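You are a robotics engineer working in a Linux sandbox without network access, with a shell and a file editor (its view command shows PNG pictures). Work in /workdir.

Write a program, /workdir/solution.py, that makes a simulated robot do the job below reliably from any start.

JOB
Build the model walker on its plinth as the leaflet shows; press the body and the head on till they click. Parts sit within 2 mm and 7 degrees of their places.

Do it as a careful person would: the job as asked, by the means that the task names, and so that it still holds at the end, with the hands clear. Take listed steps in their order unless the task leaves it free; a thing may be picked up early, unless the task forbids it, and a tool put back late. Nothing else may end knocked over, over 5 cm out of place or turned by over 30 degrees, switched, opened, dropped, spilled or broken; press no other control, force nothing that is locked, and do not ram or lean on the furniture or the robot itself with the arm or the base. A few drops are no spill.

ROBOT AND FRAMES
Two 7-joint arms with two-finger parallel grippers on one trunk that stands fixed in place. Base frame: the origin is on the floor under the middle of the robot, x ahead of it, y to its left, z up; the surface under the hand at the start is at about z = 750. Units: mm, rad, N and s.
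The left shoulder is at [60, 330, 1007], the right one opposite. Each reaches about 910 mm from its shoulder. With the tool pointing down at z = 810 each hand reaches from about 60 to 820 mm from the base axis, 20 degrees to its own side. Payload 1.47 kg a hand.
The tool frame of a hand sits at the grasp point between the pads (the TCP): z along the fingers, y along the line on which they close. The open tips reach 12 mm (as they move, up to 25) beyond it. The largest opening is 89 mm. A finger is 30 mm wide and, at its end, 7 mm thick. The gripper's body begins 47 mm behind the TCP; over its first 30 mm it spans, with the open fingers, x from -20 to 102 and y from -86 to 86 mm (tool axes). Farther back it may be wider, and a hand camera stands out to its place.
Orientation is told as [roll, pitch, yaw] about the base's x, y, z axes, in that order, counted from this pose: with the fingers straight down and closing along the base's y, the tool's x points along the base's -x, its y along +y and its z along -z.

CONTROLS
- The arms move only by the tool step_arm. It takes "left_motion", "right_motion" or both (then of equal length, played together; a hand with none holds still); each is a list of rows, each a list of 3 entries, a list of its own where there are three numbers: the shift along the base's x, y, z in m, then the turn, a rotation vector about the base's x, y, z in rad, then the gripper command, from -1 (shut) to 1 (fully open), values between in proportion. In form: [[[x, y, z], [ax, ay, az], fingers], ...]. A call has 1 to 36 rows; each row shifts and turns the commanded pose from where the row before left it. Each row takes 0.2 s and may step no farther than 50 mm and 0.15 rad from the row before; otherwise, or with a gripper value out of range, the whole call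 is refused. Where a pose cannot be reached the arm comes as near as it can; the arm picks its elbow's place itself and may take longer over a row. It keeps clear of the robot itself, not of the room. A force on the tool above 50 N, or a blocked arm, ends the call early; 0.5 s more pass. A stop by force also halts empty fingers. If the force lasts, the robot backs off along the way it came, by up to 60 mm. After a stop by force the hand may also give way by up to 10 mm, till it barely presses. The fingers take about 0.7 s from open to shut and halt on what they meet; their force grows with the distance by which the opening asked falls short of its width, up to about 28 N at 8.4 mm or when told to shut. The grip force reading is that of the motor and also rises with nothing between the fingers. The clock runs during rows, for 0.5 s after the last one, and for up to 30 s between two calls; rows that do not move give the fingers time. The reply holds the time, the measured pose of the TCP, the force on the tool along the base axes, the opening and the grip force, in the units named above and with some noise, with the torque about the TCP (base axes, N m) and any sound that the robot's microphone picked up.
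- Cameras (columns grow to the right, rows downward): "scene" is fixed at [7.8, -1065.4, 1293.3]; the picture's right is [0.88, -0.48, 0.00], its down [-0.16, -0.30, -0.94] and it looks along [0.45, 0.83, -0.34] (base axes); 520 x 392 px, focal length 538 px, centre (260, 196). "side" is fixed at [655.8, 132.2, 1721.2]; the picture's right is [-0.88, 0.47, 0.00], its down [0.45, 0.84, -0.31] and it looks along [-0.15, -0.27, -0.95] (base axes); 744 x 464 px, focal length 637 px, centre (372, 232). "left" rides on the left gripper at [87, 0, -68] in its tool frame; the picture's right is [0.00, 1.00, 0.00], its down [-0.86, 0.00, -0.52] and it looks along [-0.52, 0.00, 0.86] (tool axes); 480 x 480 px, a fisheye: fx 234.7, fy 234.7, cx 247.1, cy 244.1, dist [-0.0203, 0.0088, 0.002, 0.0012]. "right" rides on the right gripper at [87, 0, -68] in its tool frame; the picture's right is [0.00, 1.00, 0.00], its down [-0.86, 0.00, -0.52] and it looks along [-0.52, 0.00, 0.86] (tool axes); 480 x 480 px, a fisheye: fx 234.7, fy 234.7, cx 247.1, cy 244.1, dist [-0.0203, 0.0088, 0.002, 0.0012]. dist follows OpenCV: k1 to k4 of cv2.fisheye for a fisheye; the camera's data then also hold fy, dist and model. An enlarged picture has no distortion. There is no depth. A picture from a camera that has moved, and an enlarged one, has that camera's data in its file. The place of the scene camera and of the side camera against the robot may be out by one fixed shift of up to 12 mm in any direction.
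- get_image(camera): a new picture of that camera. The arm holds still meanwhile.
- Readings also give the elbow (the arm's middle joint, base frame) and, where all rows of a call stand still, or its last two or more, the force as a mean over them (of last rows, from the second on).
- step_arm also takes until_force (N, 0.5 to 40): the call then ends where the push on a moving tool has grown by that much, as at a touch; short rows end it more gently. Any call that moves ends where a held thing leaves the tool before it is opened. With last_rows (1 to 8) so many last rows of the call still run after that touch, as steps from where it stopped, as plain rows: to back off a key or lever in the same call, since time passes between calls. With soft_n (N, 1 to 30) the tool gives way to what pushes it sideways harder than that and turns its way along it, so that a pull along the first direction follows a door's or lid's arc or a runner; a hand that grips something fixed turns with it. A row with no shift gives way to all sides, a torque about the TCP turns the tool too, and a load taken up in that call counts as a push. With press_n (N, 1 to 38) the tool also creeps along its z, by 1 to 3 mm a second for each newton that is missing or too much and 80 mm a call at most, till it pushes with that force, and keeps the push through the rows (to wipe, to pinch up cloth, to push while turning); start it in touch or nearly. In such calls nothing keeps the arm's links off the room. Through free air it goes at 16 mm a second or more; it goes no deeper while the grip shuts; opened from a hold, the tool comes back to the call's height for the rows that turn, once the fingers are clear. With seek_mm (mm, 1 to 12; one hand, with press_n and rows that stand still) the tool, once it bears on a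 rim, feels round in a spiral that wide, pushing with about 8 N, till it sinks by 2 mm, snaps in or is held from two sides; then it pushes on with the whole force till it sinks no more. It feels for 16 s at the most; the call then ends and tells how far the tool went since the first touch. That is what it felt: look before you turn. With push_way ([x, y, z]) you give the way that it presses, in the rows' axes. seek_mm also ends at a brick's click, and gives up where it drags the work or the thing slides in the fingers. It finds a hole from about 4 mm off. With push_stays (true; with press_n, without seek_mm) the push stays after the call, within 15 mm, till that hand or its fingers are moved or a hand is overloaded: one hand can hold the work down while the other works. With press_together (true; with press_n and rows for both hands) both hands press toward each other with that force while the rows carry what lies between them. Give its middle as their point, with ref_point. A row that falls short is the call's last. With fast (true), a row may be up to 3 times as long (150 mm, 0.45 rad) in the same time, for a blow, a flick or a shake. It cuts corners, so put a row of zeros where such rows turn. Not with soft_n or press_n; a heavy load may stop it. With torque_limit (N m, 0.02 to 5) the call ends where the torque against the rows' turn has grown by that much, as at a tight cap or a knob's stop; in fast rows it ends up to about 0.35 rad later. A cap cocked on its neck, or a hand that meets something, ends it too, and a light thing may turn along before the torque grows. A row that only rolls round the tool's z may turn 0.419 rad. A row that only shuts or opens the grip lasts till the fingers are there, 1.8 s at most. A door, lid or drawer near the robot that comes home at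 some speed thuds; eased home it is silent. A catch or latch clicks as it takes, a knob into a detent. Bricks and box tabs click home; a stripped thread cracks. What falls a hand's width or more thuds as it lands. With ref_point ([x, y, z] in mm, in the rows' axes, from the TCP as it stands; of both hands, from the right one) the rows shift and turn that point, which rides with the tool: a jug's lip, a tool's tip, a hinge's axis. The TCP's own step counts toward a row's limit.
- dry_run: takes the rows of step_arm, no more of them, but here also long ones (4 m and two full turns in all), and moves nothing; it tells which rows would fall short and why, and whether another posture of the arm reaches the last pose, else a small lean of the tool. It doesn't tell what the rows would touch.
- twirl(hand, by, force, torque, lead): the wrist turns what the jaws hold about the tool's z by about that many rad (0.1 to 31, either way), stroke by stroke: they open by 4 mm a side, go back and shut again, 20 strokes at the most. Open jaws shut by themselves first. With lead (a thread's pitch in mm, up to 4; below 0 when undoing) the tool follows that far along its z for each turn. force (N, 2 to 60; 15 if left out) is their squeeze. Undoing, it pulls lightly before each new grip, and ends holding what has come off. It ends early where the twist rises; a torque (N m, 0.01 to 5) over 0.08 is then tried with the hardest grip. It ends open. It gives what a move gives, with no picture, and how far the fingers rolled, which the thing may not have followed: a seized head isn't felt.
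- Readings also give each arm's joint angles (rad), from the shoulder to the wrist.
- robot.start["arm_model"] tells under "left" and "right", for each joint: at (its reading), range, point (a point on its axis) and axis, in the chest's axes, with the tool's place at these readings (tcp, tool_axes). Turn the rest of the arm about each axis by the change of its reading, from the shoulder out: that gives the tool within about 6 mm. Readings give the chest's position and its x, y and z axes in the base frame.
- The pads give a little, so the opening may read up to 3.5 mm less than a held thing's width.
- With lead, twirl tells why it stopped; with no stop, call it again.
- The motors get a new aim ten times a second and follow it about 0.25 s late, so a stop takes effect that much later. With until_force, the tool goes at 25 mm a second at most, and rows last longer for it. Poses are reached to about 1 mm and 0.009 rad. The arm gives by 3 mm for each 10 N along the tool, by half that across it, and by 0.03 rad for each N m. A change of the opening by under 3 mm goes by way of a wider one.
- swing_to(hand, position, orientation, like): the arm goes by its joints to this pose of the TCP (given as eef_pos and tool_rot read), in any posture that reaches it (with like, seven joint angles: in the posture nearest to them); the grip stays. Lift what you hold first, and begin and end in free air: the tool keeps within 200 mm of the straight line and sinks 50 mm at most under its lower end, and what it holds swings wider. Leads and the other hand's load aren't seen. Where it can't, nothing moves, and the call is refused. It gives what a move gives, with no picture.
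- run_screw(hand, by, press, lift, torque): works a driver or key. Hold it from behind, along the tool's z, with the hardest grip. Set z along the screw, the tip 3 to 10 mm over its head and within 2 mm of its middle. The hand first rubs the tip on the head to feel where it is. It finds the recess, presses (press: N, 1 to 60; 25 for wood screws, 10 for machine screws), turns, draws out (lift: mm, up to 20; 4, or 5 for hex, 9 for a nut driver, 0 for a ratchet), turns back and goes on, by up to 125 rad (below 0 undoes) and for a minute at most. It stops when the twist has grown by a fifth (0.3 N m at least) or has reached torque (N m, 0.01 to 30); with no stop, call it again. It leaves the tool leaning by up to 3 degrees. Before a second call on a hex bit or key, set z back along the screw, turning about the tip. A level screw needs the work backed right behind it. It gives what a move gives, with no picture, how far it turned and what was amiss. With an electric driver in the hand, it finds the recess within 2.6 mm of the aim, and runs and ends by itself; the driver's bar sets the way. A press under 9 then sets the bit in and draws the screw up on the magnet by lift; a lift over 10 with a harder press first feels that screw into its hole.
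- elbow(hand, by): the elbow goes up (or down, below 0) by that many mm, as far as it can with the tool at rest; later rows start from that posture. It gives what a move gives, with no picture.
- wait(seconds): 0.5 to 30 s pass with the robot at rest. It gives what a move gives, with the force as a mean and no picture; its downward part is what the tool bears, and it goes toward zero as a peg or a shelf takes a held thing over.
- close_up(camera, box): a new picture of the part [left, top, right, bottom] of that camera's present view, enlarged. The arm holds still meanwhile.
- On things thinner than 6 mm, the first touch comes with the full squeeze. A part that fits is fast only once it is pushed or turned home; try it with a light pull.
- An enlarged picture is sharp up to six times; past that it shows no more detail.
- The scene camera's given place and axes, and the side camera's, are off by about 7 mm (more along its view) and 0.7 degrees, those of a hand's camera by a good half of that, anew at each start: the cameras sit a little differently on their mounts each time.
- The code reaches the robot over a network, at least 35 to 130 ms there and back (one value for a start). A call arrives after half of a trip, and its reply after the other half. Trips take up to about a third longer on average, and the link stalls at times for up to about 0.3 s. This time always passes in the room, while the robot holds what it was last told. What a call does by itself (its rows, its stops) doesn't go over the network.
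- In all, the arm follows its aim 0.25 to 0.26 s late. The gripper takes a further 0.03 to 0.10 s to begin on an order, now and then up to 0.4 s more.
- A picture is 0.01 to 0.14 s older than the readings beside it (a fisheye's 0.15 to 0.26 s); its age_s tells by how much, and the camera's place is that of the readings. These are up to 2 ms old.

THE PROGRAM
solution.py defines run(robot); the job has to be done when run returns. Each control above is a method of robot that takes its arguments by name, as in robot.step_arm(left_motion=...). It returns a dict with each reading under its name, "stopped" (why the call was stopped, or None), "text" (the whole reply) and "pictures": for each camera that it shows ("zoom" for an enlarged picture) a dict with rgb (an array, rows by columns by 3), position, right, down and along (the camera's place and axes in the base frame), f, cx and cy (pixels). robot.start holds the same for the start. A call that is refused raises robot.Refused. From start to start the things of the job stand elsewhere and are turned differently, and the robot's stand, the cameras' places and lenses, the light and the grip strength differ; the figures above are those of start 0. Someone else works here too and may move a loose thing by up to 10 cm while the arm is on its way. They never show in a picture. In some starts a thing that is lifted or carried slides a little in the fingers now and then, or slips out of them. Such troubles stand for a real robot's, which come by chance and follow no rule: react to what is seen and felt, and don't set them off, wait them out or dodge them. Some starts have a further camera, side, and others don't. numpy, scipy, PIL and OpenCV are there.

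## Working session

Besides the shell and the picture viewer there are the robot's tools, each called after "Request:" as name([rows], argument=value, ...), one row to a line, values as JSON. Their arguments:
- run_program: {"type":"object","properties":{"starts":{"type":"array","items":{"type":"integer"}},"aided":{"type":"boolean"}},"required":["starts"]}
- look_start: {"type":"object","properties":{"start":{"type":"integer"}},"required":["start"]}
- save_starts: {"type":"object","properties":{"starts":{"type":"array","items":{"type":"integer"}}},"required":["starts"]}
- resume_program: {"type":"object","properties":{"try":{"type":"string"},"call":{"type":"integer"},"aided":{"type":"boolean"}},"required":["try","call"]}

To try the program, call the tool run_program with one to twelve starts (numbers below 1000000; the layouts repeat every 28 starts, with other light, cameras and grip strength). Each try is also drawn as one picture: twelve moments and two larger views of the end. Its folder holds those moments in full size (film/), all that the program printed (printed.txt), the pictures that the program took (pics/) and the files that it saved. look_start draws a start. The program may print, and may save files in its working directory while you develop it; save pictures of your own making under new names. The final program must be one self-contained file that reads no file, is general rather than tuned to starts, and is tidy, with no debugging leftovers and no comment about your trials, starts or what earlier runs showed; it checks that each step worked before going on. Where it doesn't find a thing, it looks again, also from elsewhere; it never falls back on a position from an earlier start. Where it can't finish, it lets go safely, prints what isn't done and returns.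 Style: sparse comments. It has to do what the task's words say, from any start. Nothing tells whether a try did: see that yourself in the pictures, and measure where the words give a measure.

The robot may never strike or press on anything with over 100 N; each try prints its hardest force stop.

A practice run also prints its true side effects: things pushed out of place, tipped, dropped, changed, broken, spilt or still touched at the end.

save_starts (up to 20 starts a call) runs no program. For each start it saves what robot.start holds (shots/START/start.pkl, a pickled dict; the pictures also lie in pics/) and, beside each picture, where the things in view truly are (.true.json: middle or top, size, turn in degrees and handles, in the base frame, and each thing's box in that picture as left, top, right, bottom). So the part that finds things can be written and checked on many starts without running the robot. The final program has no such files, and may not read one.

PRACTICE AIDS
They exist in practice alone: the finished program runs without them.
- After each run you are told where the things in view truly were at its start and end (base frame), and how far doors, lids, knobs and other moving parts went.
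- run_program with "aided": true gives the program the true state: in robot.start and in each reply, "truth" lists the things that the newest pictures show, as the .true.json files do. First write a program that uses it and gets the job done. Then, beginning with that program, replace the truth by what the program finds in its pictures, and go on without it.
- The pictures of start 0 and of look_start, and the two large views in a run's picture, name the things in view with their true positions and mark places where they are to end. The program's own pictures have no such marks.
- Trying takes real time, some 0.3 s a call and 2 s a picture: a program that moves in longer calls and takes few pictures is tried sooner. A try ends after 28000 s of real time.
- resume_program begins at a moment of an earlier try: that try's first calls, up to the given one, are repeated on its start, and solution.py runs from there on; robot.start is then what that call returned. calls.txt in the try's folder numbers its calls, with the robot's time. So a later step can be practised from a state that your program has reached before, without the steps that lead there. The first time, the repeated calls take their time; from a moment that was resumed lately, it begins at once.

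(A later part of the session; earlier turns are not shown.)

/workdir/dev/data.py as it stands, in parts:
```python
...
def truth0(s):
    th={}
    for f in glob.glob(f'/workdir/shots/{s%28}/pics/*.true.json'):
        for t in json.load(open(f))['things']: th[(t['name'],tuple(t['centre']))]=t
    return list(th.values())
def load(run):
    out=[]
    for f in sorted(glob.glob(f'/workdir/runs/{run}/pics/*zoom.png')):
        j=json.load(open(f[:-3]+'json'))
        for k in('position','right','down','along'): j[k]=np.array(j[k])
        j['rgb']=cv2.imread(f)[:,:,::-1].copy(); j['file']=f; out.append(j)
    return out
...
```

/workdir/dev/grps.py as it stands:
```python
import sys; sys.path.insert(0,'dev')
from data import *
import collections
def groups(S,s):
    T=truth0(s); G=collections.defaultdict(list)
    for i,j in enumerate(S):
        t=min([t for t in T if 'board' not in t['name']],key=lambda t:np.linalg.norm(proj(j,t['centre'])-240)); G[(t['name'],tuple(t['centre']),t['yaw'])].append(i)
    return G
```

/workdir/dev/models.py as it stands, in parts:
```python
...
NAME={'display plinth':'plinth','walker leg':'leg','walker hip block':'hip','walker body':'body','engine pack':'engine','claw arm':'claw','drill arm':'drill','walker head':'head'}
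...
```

```bash
cd /workdir; cat dev/xlib.py; cat dev/models.py; cat dev/fitdev.py
```

```text
import os, sys, time, pickle
import numpy as np, cv2
from scipy.spatial.transform import Rotation as Rot
R0 = np.diag([-1., 1., -1.])
def rv(v): return Rot.from_rotvec(v).as_matrix()
def logr(R): return Rot.from_matrix(R).as_rotvec()
def rpy(r,p,y): return Rot.from_euler('xyz',[r,p,y]).as_matrix()@R0
CAM_P=np.array([87.3,0,-68.]); 
CAM_R=np.array([[0,1,0],[-.8564,0,-.5163],[-.5163,0,.8564]]).T
class X:
    def __init__(s, robot):
        s.r=robot; s.last=robot.start; s.grip={'left':1.,'right':1.}; s.shots=[]
    def pose(s,h):
        return np.array(s.last[h+'_eef_pos']), rpy(*s.last[h+'_tool_rot'])
    def rows(s,h,p,R,step=45,ang=.14,g=None):
        p0,R1=s.pose(h)
        d=np.array(p)-p0; w=logr(R@R1.T)
        n=int(max(1,np.ceil(np.linalg.norm(d)/step),np.ceil(np.linalg.norm(w)/ang)))
        g=s.grip[h] if g is None else g
        return [[list(d/n/1000),list(w/n),g] for _ in range(n)]
    def go(s,h,p,R=None,g=None,step=45,ang=.14,**kw):
        if R is None: R=s.pose(h)[1]
        if g is not None: s.grip[h]=g
        rows=s.rows(h,p,R,step,ang)
        for i in range(0,len(rows),36):
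            s.last=s.r.step_arm(**{h+'_motion':rows[i:i+36]},**kw)
        p1,R1=s.pose(h)
        print('go',h,np.round(p,1),'err',np.round(p1-p,1),np.round(logr(R1@R.T),3),s.last['stopped'],s.last[h+'_wrist_force'],s.last[h+'_opening'])
        return s.last
    def zoom(s,h,target,size,tag=''):
        p,R=s.pose(h)
        c=(R@CAM_R).T@(np.array(target)-p-R@CAM_P)
        th=np.arctan2(np.hypot(c[0],c[1]),c[2]); ph=np.arctan2(c[1],c[0])
        pic=s.r.start['pictures'][h]
        u=pic['cx']+pic['f']*th*np.cos(ph); v=pic['cy']+pic['f']*th*np.sin(ph)
        r=max(size/2/np.linalg.norm(c)*pic['f'],20)
        box=[int(max(0,u-r)),int(max(0,v-r)),int(min(480,u+r)),int(min(480,v+r))]
        rep=s.r.close_up(camera=h,box=box)
        z=dict(rep['pictures']['zoom']); z.update(tag=tag,hand=h,tcp=s.last[h+'_eef_pos'],rot=s.last[h+'_tool_rot'],box=box,opening=s.last[h+'_opening'],truth=rep.get('truth'))
        s.shots.append(z); return z
    def save(s,name='shots.pkl'):
        pickle.dump(s.shots,open(name,'wb'))
def plinth(p):
    return [(GREY,box(p.hx,p.hy,(0,p.h),p.r)),
      (CLAY,box(p.cx,p.cy,(p.h-1,p.ch))),
      *[(GREY,peg(p.sx,p.sy,p.ch-.5,p.sz,p.sc,p.si)+(s*p.sp,p.so,0)) for s in(-1,1)],
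      (TEAL,box((p.tx0,p.tx1),(p.ty0,p.ty1),(p.ch-1,p.tz),p.tr)),
      (RED,box((p.rx0,p.rx1),(p.ry0,p.ry1),(p.ch-1,p.rz),p.tr)),
      (YELLOW,box(p.lx,(-p.hy-.3,-p.hy+1),(p.lz0,p.lz1)))]
def leg(p):
    return [(YELLOW,box(p.fx,(p.fy0,p.fy1),(0,p.fz))),
      (GREY,np.vstack([box(p.tx,(p.fy0,p.fy0),(0,p.tz)),box(p.tx1,(p.ty,p.ty),(0,p.tz1))])),
      (YELLOW,box(p.sx,(p.sy0,p.sy1),(p.fz-1,p.sz),p.sr)),
      (TEAL,box(p.px,(p.py,p.sy0+1),(p.pz0,p.pz1))),
      (GREY,rod(0,(0,p.ky,p.kz),p.kr,(-p.kx,p.kx))),
      (GREY,box(p.ux,(p.uy0,p.uy1),(p.uz0,p.uz),p.ur)),
      *[(GREY,box(p.rx,(p.ry0,p.ry1),(p.rz+k*p.rs-p.rt,p.rz+k*p.rs+p.rt))) for k in(-1,0,1)],
      (GREY,peg(p.gx,p.gx,p.uz-.5,p.gz,p.gc,p.gi))]
def hip(p):
    return [(GREY,box(p.hx,p.hy,(0,p.h))),
      (GREY,rod(2,(0,0,0),p.dr,(p.h-.5,p.dz))),
      (GREY,peg(p.gx,p.gx,p.dz-.5,p.gz,p.gc,p.gi)),
      (RED,np.vstack([box(p.px,(p.py,-p.hy+.5),(p.pzm,p.pz1)),box(p.px0,(p.py,-p.hy+.5),(p.pz0,p.pz0))]))]
def body(p):
    return [(YELLOW,box(p.hx,p.hy,(0,p.h))),
      (GREY,rod(2,(0,p.dy,0),p.dr,(p.h-.5,p.dz))),
      (GREY,peg(p.gx,p.gx,p.dz-.5,p.gz,p.gc,p.gi)+(0,p.dy,0)),
      (TEAL,np.vstack([box(p.cx0,(-p.hy,-p.hy),(p.cz0,p.cz1)),box(p.cx1,(p.cy,p.cy),(p.cz2,p.cz3))])),
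      (GREY,np.vstack([box(p.tx,(p.ty0,p.ty1),(p.tz0,p.tz1-p.tc)),box(p.tx-p.ti,(p.ty0+p.tj,p.ty1-p.tk),(p.tz1,p.tz1))])),
      (GREY,box(p.wx,(p.hy-.5,p.ty0+.5),(p.tz0,p.tz1))),
      (PLAIN,box(p.hx+.05,(p.oy-p.ow,p.oy+p.ow),(p.oz-p.oh,p.oz+p.oh))),
      (PLAIN,box(p.lx,(-p.hy-.3,-p.hy+1),(p.lz0,p.lz1)))]
def engine(p):
    return [(RED,box(p.hx,p.hy,(0,p.h))),
      *[(GREY,rod(2,(s*p.px,p.py,0),r,z)) for s in(-1,1) for r,z in((p.pr,(p.h-.5,p.cz0)),(p.cr,(p.cz0,p.cz1)))],
      (PLAIN,box(p.sx,(-p.hy-.05,-p.hy+1),(0,p.sz))),
      *[(GREY,box(p.vx,(p.hy-1,p.vy),(p.vz+k*p.vs-p.vt,p.vz+k*p.vs+p.vt))) for k in range(4)]]
def armbase(p,s):
    return [(TEAL,box(p.sx,p.sy,(p.sz0,p.sz1),p.sr)),
      (GREY,box(p.ux,(p.uy0,p.uy1),(p.fz-1,p.sz0+1))),
      (YELLOW,box(p.fx,(p.fy0,p.fy1),(0,p.fz),p.fr)),
      (GREY,peg(p.gx,p.gw,p.sx-.5,p.gl,p.gc,p.gi)[:,::-1]*(s,1,1)+(0,p.gy,p.gz)),
      (PLAIN,box((-s*(p.sx+.3),-s*(p.sx-1)),p.ly,(p.lz0,p.lz1)))]
def claw(p):
    return armbase(p,1)+[(GREY,np.vstack([box((s*p.cx0,s*p.cx1),(p.fy0+.5,p.cym),(p.cz0,p.cz1)),box((s*p.cx0,s*p.cx2),(p.cy,p.cy),(p.cz2,p.cz3))])) for s in(-1,1)]
def drill(p):
    return armbase(p,-1)+[(GREY,np.vstack([disc(1,(0,p.fy0,p.dz),p.dr),disc(1,(0,p.dy,p.dz),.4)]))]
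def head(p):
    return [(YELLOW,box(p.hx,p.hy,(0,p.h))),(YELLOW,np.vstack([box(p.mx,p.my1,(p.h,p.h)),box(p.tx,(p.ty0,p.ty1),(p.tz,p.tz))])),
      (GREY,box(p.vx,(p.vy,-p.hy+1),(p.vz0,p.vz1))),
      (TEAL,box(p.wx,(p.wy,-p.hy+1),(p.wz0,p.wz1)))]
ARM=dict(sx=9,sy=11.5,sz0=29,sz1=51,sr=2,ux=5.5,uy0=-5.5,uy1=5.5,fx=8,fy0=-20,fy1=10,fz=16,fr=1.5,gx=4,gw=4,gl=20,gc=2,gi=1.5,gy=0,gz=39,ly=9.5,lz0=40,lz1=46)
PAR=dict(
 plinth=dict(hx=58,hy=42,h=16,r=1,cx=56,cy=40,ch=17,sx=4.5,sy=7,sz=25,sc=2,si=1.5,sp=13,so=0,tx0=37,tx1=53,ty0=16,ty1=31,tz=32,tr=.8,rx0=-52,rx1=-38,ry0=21,ry1=35,rz=27,lx=26,lz0=3,lz1=13),
 leg=dict(fx=11.5,fy0=-16,fy1=14,fz=13,tx=11.5,tz=13,tx1=10,ty=-28,tz1=3,sx=8.5,sy0=-10,sy1=9,sz=36,sr=1.5,px=5.5,py=-10,pz0=18,pz1=30,ky=-2,kz=37,kr=6.5,kx=10,uz0=41,ux=7.5,uy0=-7.5,uy1=7.5,uz=58,ur=1.2,rx=8.2,ry0=-8.2,ry1=8.2,rz=52,rs=3,rt=.5,gx=4.5,gz=67,gc=2,gi=1.5),
 hip=dict(hx=24.5,hy=13,h=19,dr=11,dz=21,gx=6,gz=31,gc=2,gi=1.5,px=8,py=-17,pzm=9,pz1=17,px0=5,pz0=1),
 body=dict(hx=25,hy=17,h=42,dr=9,dz=44,dy=0,gx=4,gz=52,gc=2,gi=1.5,cx0=23,cz0=10,cz1=41,cx1=19,cy=-23,cz2=15,cz3=35,tx=7,ty0=20,ty1=23,tz0=8,tz1=35,tc=3,ti=2,tj=.5,tk=.5,wx=2,oy=-1,ow=4.8,oz=30,oh=4.8,lx=22,lz0=2,lz1=8),
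 engine=dict(hx=17,hy=10,h=35,px=9,py=2,pr=3.5,cz0=44.5,cz1=47,cr=4.5,sx=3,sz=29,vx=12,vy=11,vz=8,vs=5,vt=1),
 claw=dict(ARM,cx0=3,cx1=8.5,cym=-30,cz0=2,cz1=14,cx2=3.6,cy=-37,cz2=3,cz3=13),
 drill=dict(ARM,dz=8,dr=7.5,dy=-39),
 head=dict(hx=11.5,hy=11,h=15,mx=12,my1=11.5,tx=8,ty0=-8,ty1=8,tz=21,vx=10,vy=-11.8,vz0=6.5,vz1=13,wx=8.5,wy=-12.2,wz0=8,wz1=11.5))
NAME={'display plinth':'plinth','walker leg':'leg','walker hip block':'hip','walker body':'body','engine pack':'engine','claw arm':'claw','drill arm':'drill','walker head':'head'}
FIXED=dict(plinth=dict(hx=58,hy=42),body=dict(hx=25,hy=17,h=42),engine=dict(hx=17),hip=dict(hx=24.5,hy=13))
import sys; sys.path.insert(0,'/workdir/dev')
exec(open('/workdir/src/a_geom.py').read())
from grps import *
def camT(j):
    R=np.array([j['right'],j['down'],j['along']]).T; U,_,V=np.linalg.svd(R); return pose(j['position'],U@V)
def project(j,C,P):
    c=apply(inv(C),P); return c[:,:2]/c[:,2:]*j['f']*j.get('fs',1)+[j['cx']+j.get('dx',0),j['cy']+j.get('dy',0)]
def visible(sh,M):
    # M: camera pose in the part frame
    o=M[:3,3]; E=sh.edges; d=E[:,:3]-o; L=np.linalg.norm(d,axis=1); d=d/L[:,None]
    a=(d*E[:,6:9]).sum(1); b=(d*E[:,9:12]).sum(1)
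    sil=a*b<0; cre=(a<-.15)&(b<-.15)&((E[:,6:9]*E[:,9:12]).sum(1)<.62+.25*(sh.sharp[E[:,12].astype(int)]))
    i=np.flatnonzero(sil|cre)
    out=unit(np.cross(d[i],E[i,3:6])); out*=np.sign((out*(E[i,6:9]+E[i,9:12])).sum(1)+1e-9)[:,None]
    din,kin=sh.cast(o,unit(E[i,:3]-.25*out-o)); dout,kout=sh.cast(o,unit(E[i,:3]+.25*out-o))
    k=E[i,12].astype(int)
    ok=(kin==k)&np.where(sil[i],(dout>L[i]-.5)&((sh.colours[kout]!=sh.colours[k])|(dout>L[i]+2.5)),(kout==k)&(abs(din-L[i])<2))
    return i[ok],out[ok],sil[i][ok]
def measure(j,uv,n,K,step=1.):
    im=j.setdefault('fl',cv2.GaussianBlur(j['rgb'].astype(np.float32),(0,0),.6))
    s=np.arange(-K-1,K+2)*step; t=np.c_[-n[:,1],n[:,0]]
    prof=0
    for a in(-1.5,0,1.5):
        p=(uv[:,None]+s[None,:,None]*n[:,None]+a*t[:,None]).astype(np.float32)
        prof=prof+cv2.remap(im,p[...,0],p[...,1],cv2.INTER_LINEAR,borderMode=cv2.BORDER_REPLICATE)/3
    g=np.linalg.norm(prof[:,2:]-prof[:,:-2],axis=2); s=s[1:-1]
    gn=g/(prof[:,1:-1].mean(2)+40)
    pk=(g[:,1:-1]>=g[:,2:])&(g[:,1:-1]>g[:,:-2])
    sc=pk*np.tanh(gn[:,1:-1]/.3)*np.exp(-.5*(s[1:-1]/(K*step*.6))**2)
    b=sc.argmax(1)+1; r=np.arange(len(b))
    off=.5*(g[r,b-1]-g[r,b+1])/np.minimum(g[r,b-1]-2*g[r,b]+g[r,b+1],-1e-6)
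    w=np.tanh(gn[r,b]/.2)**2*(sc.max(1)>0)*((uv>3)&(uv<476)).all(1)
    return s[b]+np.clip(off,-.5,.5)*step,w
def mk(fn,par):
    so=fn(type('P',(),par)); sh=Shape(so,step=1.0); sh.sharp=np.array([len(v)<=20 for _,v in so]); return sh
def bary(sh,i):
    # each edge sample as a blend of two corners
    E=sh.edges[i]; base=np.cumsum([0]+[len(v) for v in sh.solids]); A=np.zeros(len(i),int);B=A.copy();F=np.zeros(len(i))
    for k in np.unique(E[:,12]).astype(int):
        m=np.flatnonzero(E[:,12]==k); V=sh.solids[k]; d=V[None]-E[m,None,:3]; al=(d*E[m,None,3:6]).sum(2)
        perp=np.linalg.norm(d-al[...,None]*E[m,None,3:6],axis=2)
        a=np.where((perp<1e-3)&(al<=0),al,-1e9).argmax(1); b=np.where((perp<1e-3)&(al>0),al,1e9).argmin(1); r=np.arange(len(m))
        A[m]=a+base[k];B[m]=b+base[k];F[m]=-al[r,a]/(al[r,b]-al[r,a])
    return A,B,F
def step6(T,d): return T@pose(d[:3],rot(d[3:]))
def overlay(j,C,sh,T,scale=2,crop=None):
    i,out,sil=visible(sh,inv(T)@C); uv=project(j,C,apply(T,sh.edges[i,:3]))
    im=cv2.resize(j['rgb'][:,:,::-1],None,fx=scale,fy=scale,interpolation=cv2.INTER_CUBIC)
    im=(255*(im/255.)**.75).astype(np.uint8)
    for p,s in zip((uv+.5)*scale-.5,sil): cv2.circle(im,(int(round(p[0])),int(round(p[1]))),1,(0,255,0) if s else (255,0,255),-1)
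    c=((uv.min(0)+uv.max(0))/2*scale); r=(uv.max(0)-uv.min(0)).max()/2*scale+12
    M=np.array([[-1,0,c[0]+r],[0,-1,c[1]+r]],float)
    return cv2.warpAffine(im,M,(int(2*r),int(2*r)))
def ortho(j,C,T,axis,val,ur,vr,sc=10,flip=1):
    u=np.arange(ur[0],ur[1],1/sc); v=np.arange(vr[1],vr[0],-1/sc); U,V=np.meshgrid(u,v)
    P=np.zeros(U.shape+(3,)); ax=[a for a in range(3) if a!=axis]; P[...,ax[0]]=U;P[...,ax[1]]=V;P[...,axis]=val
    uv=project(j,C,apply(T,P.reshape(-1,3))).reshape(U.shape+(2,)).astype(np.float32)
    im=cv2.remap(j['rgb'][:,:,::-1],uv[...,0],uv[...,1],cv2.INTER_CUBIC); im=(255*(im/255.)**.7).astype(np.uint8)
    g=im.copy()
    for a in range(int(np.ceil(ur[0]/5))*5,int(ur[1]),5):
        x=int(round((a-ur[0])*sc)); cv2.line(g,(x,0),(x,9999),(0,255,0),1)
        if a%10==0: cv2.putText(im,str(a),(x+1,12),0,.4,(0,0,255),1);cv2.putText(g,str(a),(x+1,12),0,.4,(0,0,255),1)
    for a in range(int(np.ceil(vr[0]/5))*5,int(vr[1]),5):
        y=int(round((vr[1]-a)*sc)); cv2.line(g,(0,y),(9999,y),(0,255,0),1)
        if a%10==0: cv2.putText(im,str(a),(1,y-1),0,.4,(0,0,255),1);cv2.putText(g,str(a),(1,y-1),0,.4,(0,0,255),1)
    return cv2.addWeighted(im,.65,g,.35,0)
```

```bash
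cd /workdir; cat dev/data.py dev/mont.py dev/e5.py; python3 -c "
import pickle,pprint
s=pickle.load(open('shots/3/start.pkl','rb'))
print(s.keys())
pprint.pprint(s['arm_model'])
print({k:v for k,v in s.items() if k not in('pictures','arm_model','text')})
for k,p in s['pictures'].items(): print(k,{a:b for a,b in p.items() if a!='rgb'})
"; ls shots/3/pics; cat shots/3/pics/*scene.true.json | head -60; ls runs/007_start17 runs/007_start17/pics | head -30
```

```text
import glob,json,cv2,numpy as np,pickle
def truth0(s):
    th={}
    for f in glob.glob(f'/workdir/shots/{s%28}/pics/*.true.json'):
        for t in json.load(open(f))['things']: th[(t['name'],tuple(t['centre']))]=t
    return list(th.values())
def load(run):
    out=[]
    for f in sorted(glob.glob(f'/workdir/runs/{run}/pics/*zoom.png')):
        j=json.load(open(f[:-3]+'json'))
        for k in('position','right','down','along'): j[k]=np.array(j[k])
        j['rgb']=cv2.imread(f)[:,:,::-1].copy(); j['file']=f; out.append(j)
    return out
def proj(j,P):
    c=(np.array(P)-j['position'])@np.array([j['right'],j['down'],j['along']]).T
    return c[...,:2]/c[...,2:]*j['f']+[j['cx'],j['cy']]
import sys,cv2,numpy as np
def mont(ims,cols,size=None):
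    if size: ims=[cv2.resize(i,(size,int(size*i.shape[0]/i.shape[1])),interpolation=cv2.INTER_AREA) for i in ims]
    h=max(i.shape[0] for i in ims); w=max(i.shape[1] for i in ims)
    rows=(len(ims)+cols-1)//cols
    out=np.zeros((rows*h,cols*w,3),np.uint8)
    for k,i in enumerate(ims):
        out[(k//cols)*h:(k//cols)*h+i.shape[0],(k%cols)*w:(k%cols)*w+i.shape[1]]=i
    return out
if __name__=='__main__':
    out,cols,size=sys.argv[1],int(sys.argv[2]),int(sys.argv[3])
    ims=[]
    for f in sys.argv[4:]:
        i=cv2.imread(f); cv2.putText(i,f.split('/')[-1][:-4],(3,14),0,.5,(0,255,0),1); ims.append(i)
    cv2.imwrite(out,mont(ims,cols,size or None))
def run(robot):
    x=X(robot); h='right'
    def swing(h,p,R,**k):
        x.last=robot.swing_to(hand=h,position=list(map(float,p)),orientation=list(Rot.from_matrix(R@R0).as_euler('xyz')),**k)
        print('swing',h,np.round(x.pose(h)[0]-p,1),x.last[h+'_tool_rot'],x.last['stopped'],x.last[h+'_joint angles'],x.last['t'])
    swing('left',[350,450,1050],rv([0,0,1])@R0)
    P=np.array([480,47,900.]); swing(h,P,R0)
    cmd=np.zeros(3); cr=np.zeros(3)
    def st(d,w=(0,0,0),n=1,z=0,**k):
        nonlocal cmd,cr
        t0=time.time(); x.last=robot.step_arm(right_motion=[[list(np.array(d)/n/1000),list(np.array(w)/n),1]]*n+[[[0,0,0],[0,0,0],1]]*z,**k); cmd=cmd+d; cr=cr+w
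        print(np.round(d,2),np.round(w,3),n,z,k,'-> err',np.round(x.pose(h)[0]-P-cmd,1),np.round(x.last[h+'_tool_rot']-cr,3),x.last['t'],round(time.time()-t0,2))
    for i in range(2): st([0,0,0])
    for d in ([.3,0,0],[.3,0,0],[.3,0,0],[-.6,0,0],[0,1,0],[0,-1,0],[0,0,2],[0,0,-2],[0,0,-5],[0,0,5],[5,0,0],[-5,0,0]): st(d)
    for w in ([.004,0,0],[.004,0,0],[-.008,0,0],[0,0,.02],[0,0,-.02]): st([0,0,0],w)
    for k in range(2):
        st([0,0,-12],n=6); st([0,0,0]); st([0,0,12],n=6,z=2); st([0,0,0])
    st([0,0,-12],n=6,until_force=5); st([0,0,12],n=6)
    for d in ([0,40,0],[0,-40,0]):
        st(d)
        for k in range(2):
            t0=time.time(); z=x.zoom(h,[494,47,775],150); print('pic',z['position'],z['age_s'],time.time()-t0); x.last=robot.wait(seconds=1)
    swing(h,[420,0,950],rv([0,0,-1])@R0)
    for k in range(2):
        z=x.zoom(h,[494,47,775],150); print('pic',z['position'],z['age_s']); x.last=robot.wait(seconds=1)
    x.save()
dict_keys(['stopped', 'text', 't', 'left_eef_pos', 'left_tool_rot', 'left_wrist_force', 'left_wrist_torque', 'left_opening', 'left_grip_force', 'left_joint angles', 'left_elbow', 'right_eef_pos', 'right_tool_rot', 'right_wrist_force', 'right_wrist_torque', 'right_opening', 'right_grip_force', 'right_joint angles', 'right_elbow', 'chest position', 'chest axes', 'pictures', 'arm_model'])
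{'left': {'at': [0.81943,
                 -0.24225,
                 -0.14155,
                 2.00294,
                 -0.03456,
                 1.37864,
                 -2.45271],
          'axis': [[0.0, 0.0, -1.0],
                   [0.7308, 0.6826, 0.0],
                   [0.1638, -0.1753, -0.9708],
                   [0.63, 0.7759, -0.0338],
                   [-0.7579, 0.6237, 0.191],
                   [0.6354, 0.7722, 0.0],
                   [0.0, 0.0, 1.0]],
          'point': [[60.0, 330.0, 0.0],
                    [60.0, 330.0, 0.0],
                    [12.0, 381.4, 284.4],
                    [51.9, 349.6, 296.9],
                    [324.6, 128.6, 307.5],
                    [324.6, 128.6, 307.5],
                    [383.3, 80.3, 210.5]],
          'range': [[-3.05433, 3.05433],
                    [-2.02458, 2.05949],
                    [-3.05433, 3.05433],
                    [-0.05236, 3.15905],
                    [-3.05433, 3.05433],
                    [-1.65806, 3.10669],
                    [-3.05433, 3.05433]],
          'slides': [False, False, False, False, False, False, False],
          'tcp': [383.3, 80.3, 60.7],
          'tool_axes': [[-1.0, -0.0003, 0.0],
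                        [-0.0003, 1.0, 0.0],
                        [0.0, 0.0, -1.0]]},
 'right': {'at': [1.71845,
                  -0.69324,
                  -1.01526,
                  1.89421,
                  -0.57561,
                  1.64619,
                  -2.36352],
           'axis': [[0.0, 0.0, 1.0],
                    [-0.9891, -0.1472, 0.0],
                    [0.094, -0.6321, 0.7692],
                    [-0.6179, 0.5687, 0.5429],
                    [0.7103, 0.6999, 0.0752],
                    [-0.7019, 0.7123, 0.0002],
                    [-0.0003, 0.0, -1.0]],
           'point': [[60.0, -330.0, 0.0],
                     [60.0, -330.0, 0.0],
                     [87.6, -515.2, 225.4],
                     [128.5, -487.6, 243.1],
                     [397.9, -281.3, 333.6],
                     [397.9, -281.3, 333.6],
                     [452.0, -228.0, 236.6]],
           'range': [[-3.05433, 3.05433],
                     [-2.02458, 2.05949],
                     [-3.05433, 3.05433],
                     [-0.05236, 3.15905],
                     [-3.05433, 3.05433],
                     [-1.65806, 3.10669],
                     [-3.05433, 3.05433]],
           'slides': [False, False, False, False, False, False, False],
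           'tcp': [452.0, -228.0, 86.8],
           'tool_axes': [[-1.0, 0.0, 0.0003],
                         [0.0, 1.0, 0.0],
                         [-0.0003, 0.0, -1.0]]}}
{'stopped': None, 't': 0.0, 'left_eef_pos': [383.1, 80.5, 1067.7], 'left_tool_rot': [0.0, 0.0, 0.0], 'left_wrist_force': [0.1, 0.4, 0.8], 'left_wrist_torque': [0.05, 0.01, 0.01], 'left_opening': 88.8, 'left_grip_force': 0.0, 'left_joint angles': [0.82, -0.243, -0.141, 2.004, -0.035, 1.379, -2.452], 'left_elbow': [52.8, 350.7, 1302.0], 'right_eef_pos': [452.2, -227.8, 1093.9], 'right_tool_rot': [0.0, 0.0, 0.0], 'right_wrist_force': [-0.3, -0.8, -0.4], 'right_wrist_torque': [0.01, -0.05, 0.01], 'right_opening': 88.8, 'right_grip_force': 0.0, 'right_joint angles': [1.719, -0.693, -1.016, 1.894, -0.576, 1.646, -2.363], 'right_elbow': [130.1, -486.5, 1248.1], 'chest position': [-0.1, -0.1, 1006.9], 'chest axes': [[1.0, 0.0004, 0.0], [-0.0004, 1.0, 0.0], [0.0, 0.0, 1.0]]}
scene {'position': array([ 325.8,  548.7, 1250.9]), 'right': array([-0.9534, -0.3018,  0.    ]), 'down': array([-0.1425,  0.4502, -0.8815]), 'along': array([ 0.266 , -0.8404, -0.4723]), 'f': 485.1, 'cx': 260.0, 'cy': 196.0, 'age_s': 0.05}
right {'position': array([ 365.8, -227.2, 1162. ]), 'right': array([-1.3e-03,  1.0e+00, -4.0e-04]), 'down': array([0.8565, 0.0014, 0.5163]), 'along': array([ 5.163e-01,  4.000e-04, -8.565e-01]), 'f': 234.7, 'cx': 247.1, 'cy': 244.1, 'fy': 234.7, 'dist': array([-0.0203,  0.0088,  0.002 ,  0.0012]), 'model': 'fisheye', 'age_s': 0.178}
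left {'position': array([ 295.9,   81.3, 1135.5]), 'right': array([-1.7e-03,  1.0e+00, -2.0e-04]), 'down': array([0.8564, 0.0016, 0.5163]), 'along': array([ 5.163e-01,  7.000e-04, -8.564e-01]), 'f': 234.7, 'cx': 247.1, 'cy': 244.1, 'fy': 234.7, 'dist': array([-0.0203,  0.0088,  0.002 ,  0.0012]), 'model': 'fisheye', 'age_s': 0.211}
side {'position': array([ 431. ,    4. , 1713.9]), 'right': array([-0.8131, -0.5821,  0.    ]), 'down': array([-0.5635,  0.7871, -0.2508]), 'along': array([ 0.146, -0.204, -0.968]), 'f': 554.1, 'cx': 372.0, 'cy': 232.0, 'age_s': 0.025}
000_left.json
000_left.png
000_left.true.json
000_right.json
000_right.png
000_right.true.json
000_scene.json
000_scene.png
000_scene.true.json
000_side.json
000_side.png
000_side.true.json
{"time_s": 0.0, "things": [{"name": "display plinth", "centre": [589.0, -158.0, 775.0], "size": [116.0, 84.0, 32.0], "yaw": -174.0, "tilt": 0, "foot_top_z": [759.0, 791.0], "box": [202, 211, 275, 251]}, {"name": "walker leg", "centre": [659.0, -17.0, 792.0], "size": [23.0, 42.0, 67.0], "yaw": -11.0, "tilt": 0, "foot_top_z": [759.0, 826.0], "box": [156, 239, 184, 282]}, {"name": "walker leg", "centre": [501.0, -255.0, 783.0], "size": [23.0, 42.0, 67.0], "yaw": -137.0, "tilt": 0, "foot_top_z": [750.0, 817.0], "box": [289, 188, 309, 226]}, {"name": "walker hip block", "centre": [696.0, -407.0, 771.0], "size": [49.0, 30.0, 31.0], "yaw": -147.0, "tilt": 13, "foot_top_z": [750.0, 792.0], "box": [220, 160, 244, 175]}, {"name": "engine pack", "centre": [505.0, -47.0, 773.0], "size": [34.0, 21.0, 47.0], "yaw": 41.0, "tilt": 0, "foot_top_z": [750.0, 797.0], "box": [253, 258, 279, 290]}, {"name": "claw arm", "centre": [480.0, 43.0, 774.0], "size": [29.0, 49.0, 51.0], "yaw": 97.0, "tilt": 88, "foot_top_z": [749.0, 800.0], "box": [246, 293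, 284, 328]}, {"name": "drill arm", "centre": [810.0, 15.0, 768.0], "size": [29.0, 51.0, 51.0], "yaw": -180.0, "tilt": 52, "foot_top_z": [741.0, 796.0], "box": [67, 241, 102, 278]}, {"name": "walker body", "centre": [596.0, -438.0, 776.0], "size": [50.0, 48.0, 52.0], "yaw": 163.0, "tilt": 0, "foot_top_z": [750.0, 802.0], "box": [264, 154, 290, 181]}, {"name": "walker head", "centre": [630.0, 148.0, 760.0], "size": [24.0, 23.0, 21.0], "yaw": -147.0, "tilt": 0, "foot_top_z": [750.0, 771.0], "box": [124, 337, 144, 362]}, {"name": "cream project board", "centre": [655.0, -150.0, 754.0], "size": [480.0, 260.0, 9.0], "yaw": -90.0, "tilt": 0, "foot_top_z": [750.0, 759.0], "box": [63, 171, 302, 340]}]}runs/007_start17:
calls.txt
film
film.png
pics
printed.txt
solution.py

runs/007_start17/pics:
000_left.json
000_left.png
000_right.json
000_right.png
000_scene.json
000_scene.png
000_side.json
000_side.png
007_zoom.json
007_zoom.png
010_zoom.json
010_zoom.png
015_zoom.json
015_zoom.png
018_zoom.json
018_zoom.png
023_zoom.json
023_zoom.png
026_zoom.json
026_zoom.png
030_zoom.json
```

View /workdir/start0/pics/000_side.png

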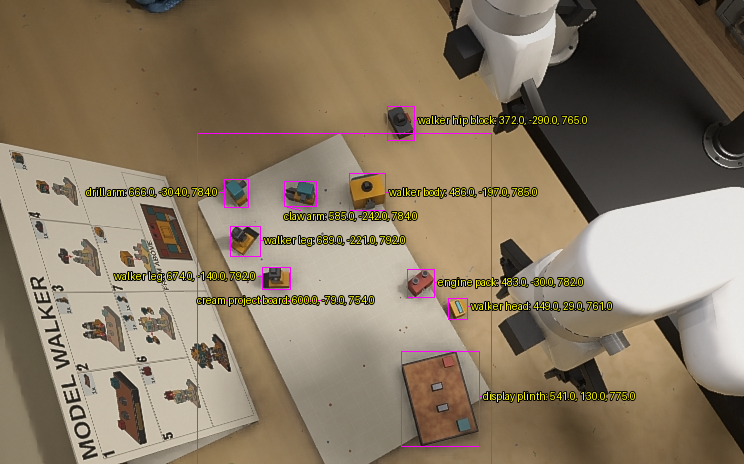

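```bash
cd /workdir/dev; python3 -c "
from data import *
from models import NAME
for s in range(28):
    th=truth0(s); out=[]
    for t in th:
        n=NAME.get(t['name']); c=np.array(t['centre'])
        if not n: continue
        d=[int(np.hypot(c[0]-60,c[1]-y)) for y in(330,-330)]
        if n=='plinth': out.insert(0,'P(%d,%d) y%d t%d L%d R%d |'%(c[0],c[1],t['yaw'],t['tilt'],*d))
        elif min(d)>690 or t['tilt']>5: out.append('%s(%d,%d)t%d d%d'%(n,c[0],c[1],t['tilt'],min(d)))
    print(s,len([t for t in th if t['name'] in NAME]),' '.join(out))
"
```

```text
0 9 P(541,130) y76 t0 L520 R665 | head(449,29)t90 d491
1 9 P(543,-106) y-162 t0 L650 R532 | hip(590,-288)t15 d531 claw(739,-63)t0 d729 drill(492,80)t74 d499 body(738,224)t50 d686
2 9 P(577,76) y73 t0 L576 R657 | claw(747,-17)t74 d754 body(650,-285)t69 d591 head(436,-101)t90 d440
3 9 P(589,-158) y-174 t0 L719 R556 | hip(696,-407)t13 d640 claw(480,43)t88 d508 drill(810,15)t52 d813
4 9 P(538,-260) y-12 t6 L759 R483 | hip(547,-40)t25 d566 engine(841,-6)t18 d845 claw(754,131)t0 d721 drill(540,28)t74 d567
5 9 P(678,-55) y36 t0 L728 R676 | leg(769,210)t0 d719 hip(519,139)t14 d497 claw(771,-153)t0 d732 body(714,298)t24 d654
6 9 P(501,-91) y-92 t0 L609 R501 |
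7 9 P(663,-45) y154 t0 L710 R666 |
8 9 P(441,10) y84 t6 L497 R510 | drill(641,-288)t88 d582 head(464,215)t30 d420
9 9 P(738,-108) y-171 t0 L807 R713 | hip(694,-17)t0 d707 body(765,203)t0 d716
10 9 P(597,142) y64 t7 L568 R714 | claw(744,-162)t0 d704
11 9 P(480,86) y-17 t0 L485 R591 | hip(459,-188)t23 d423 drill(762,-149)t54 d724
12 9 P(510,192) y171 t0 L470 R689 | leg(685,-27)t0 d694
13 9 P(464,276) y15 t6 L407 R728 | hip(686,-197)t16 d639 body(713,-52)t0 d709 head(727,77)t0 d713
14 9 P(570,-48) y-134 t0 L634 R582 | hip(755,-202)t0 d706 engine(512,88)t18 d512 claw(721,-94)t0 d701 body(742,151)t0 d705 head(789,-128)t0 d756
15 9 P(571,-68) y105 t0 L647 R574 | leg(425,-92)t93 d435 claw(525,209)t13 d480 drill(732,-112)t0 d706
16 9 P(584,-10) y-19 t0 L624 R613 | engine(778,131)t0 d745 claw(570,273)t74 d513 body(773,-170)t0 d730
17 9 P(494,47) y-45 t0 L518 R574 |
18 9 P(647,-90) y-49 t0 L721 R634 | leg(462,-40)t93 d495 engine(809,51)t90 d799
19 9 P(607,-153) y-92 t0 L729 R574 | leg(724,77)t0 d710 hip(500,-175)t16 d466 drill(604,-442)t88 d555
20 9 P(484,44) y-35 t0 L511 R565 | head(724,120)t0 d696
21 9 P(470,-119) y174 t0 L608 R461 | leg(407,-51)t93 d445 hip(514,-341)t17 d454 engine(709,19)t0 d719
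22 9 P(524,-108) y-15 t0 L638 R514 | drill(708,-33)t0 d712
23 9 P(396,-217) y-88 t0 L641 R354 | head(472,-332)t24 d412
24 9 P(472,158) y82 t0 L446 R638 | claw(736,-85)t0 d719
25 9 P(691,-148) y9 t0 L791 R656 | engine(698,55)t0 d694 body(827,156)t0 d786 head(703,-27)t0 d710
26 9 P(510,-101) y-161 t6 L623 R504 | leg(718,-87)t0 d701 leg(776,-136)t0 d741 body(509,-351)t12 d449
27 9 P(527,19) y-94 t11 L561 R583 | engine(596,265)t21 d539 claw(487,-98)t88 d485 body(746,213)t0 d695 head(726,-62)t0 d717
```

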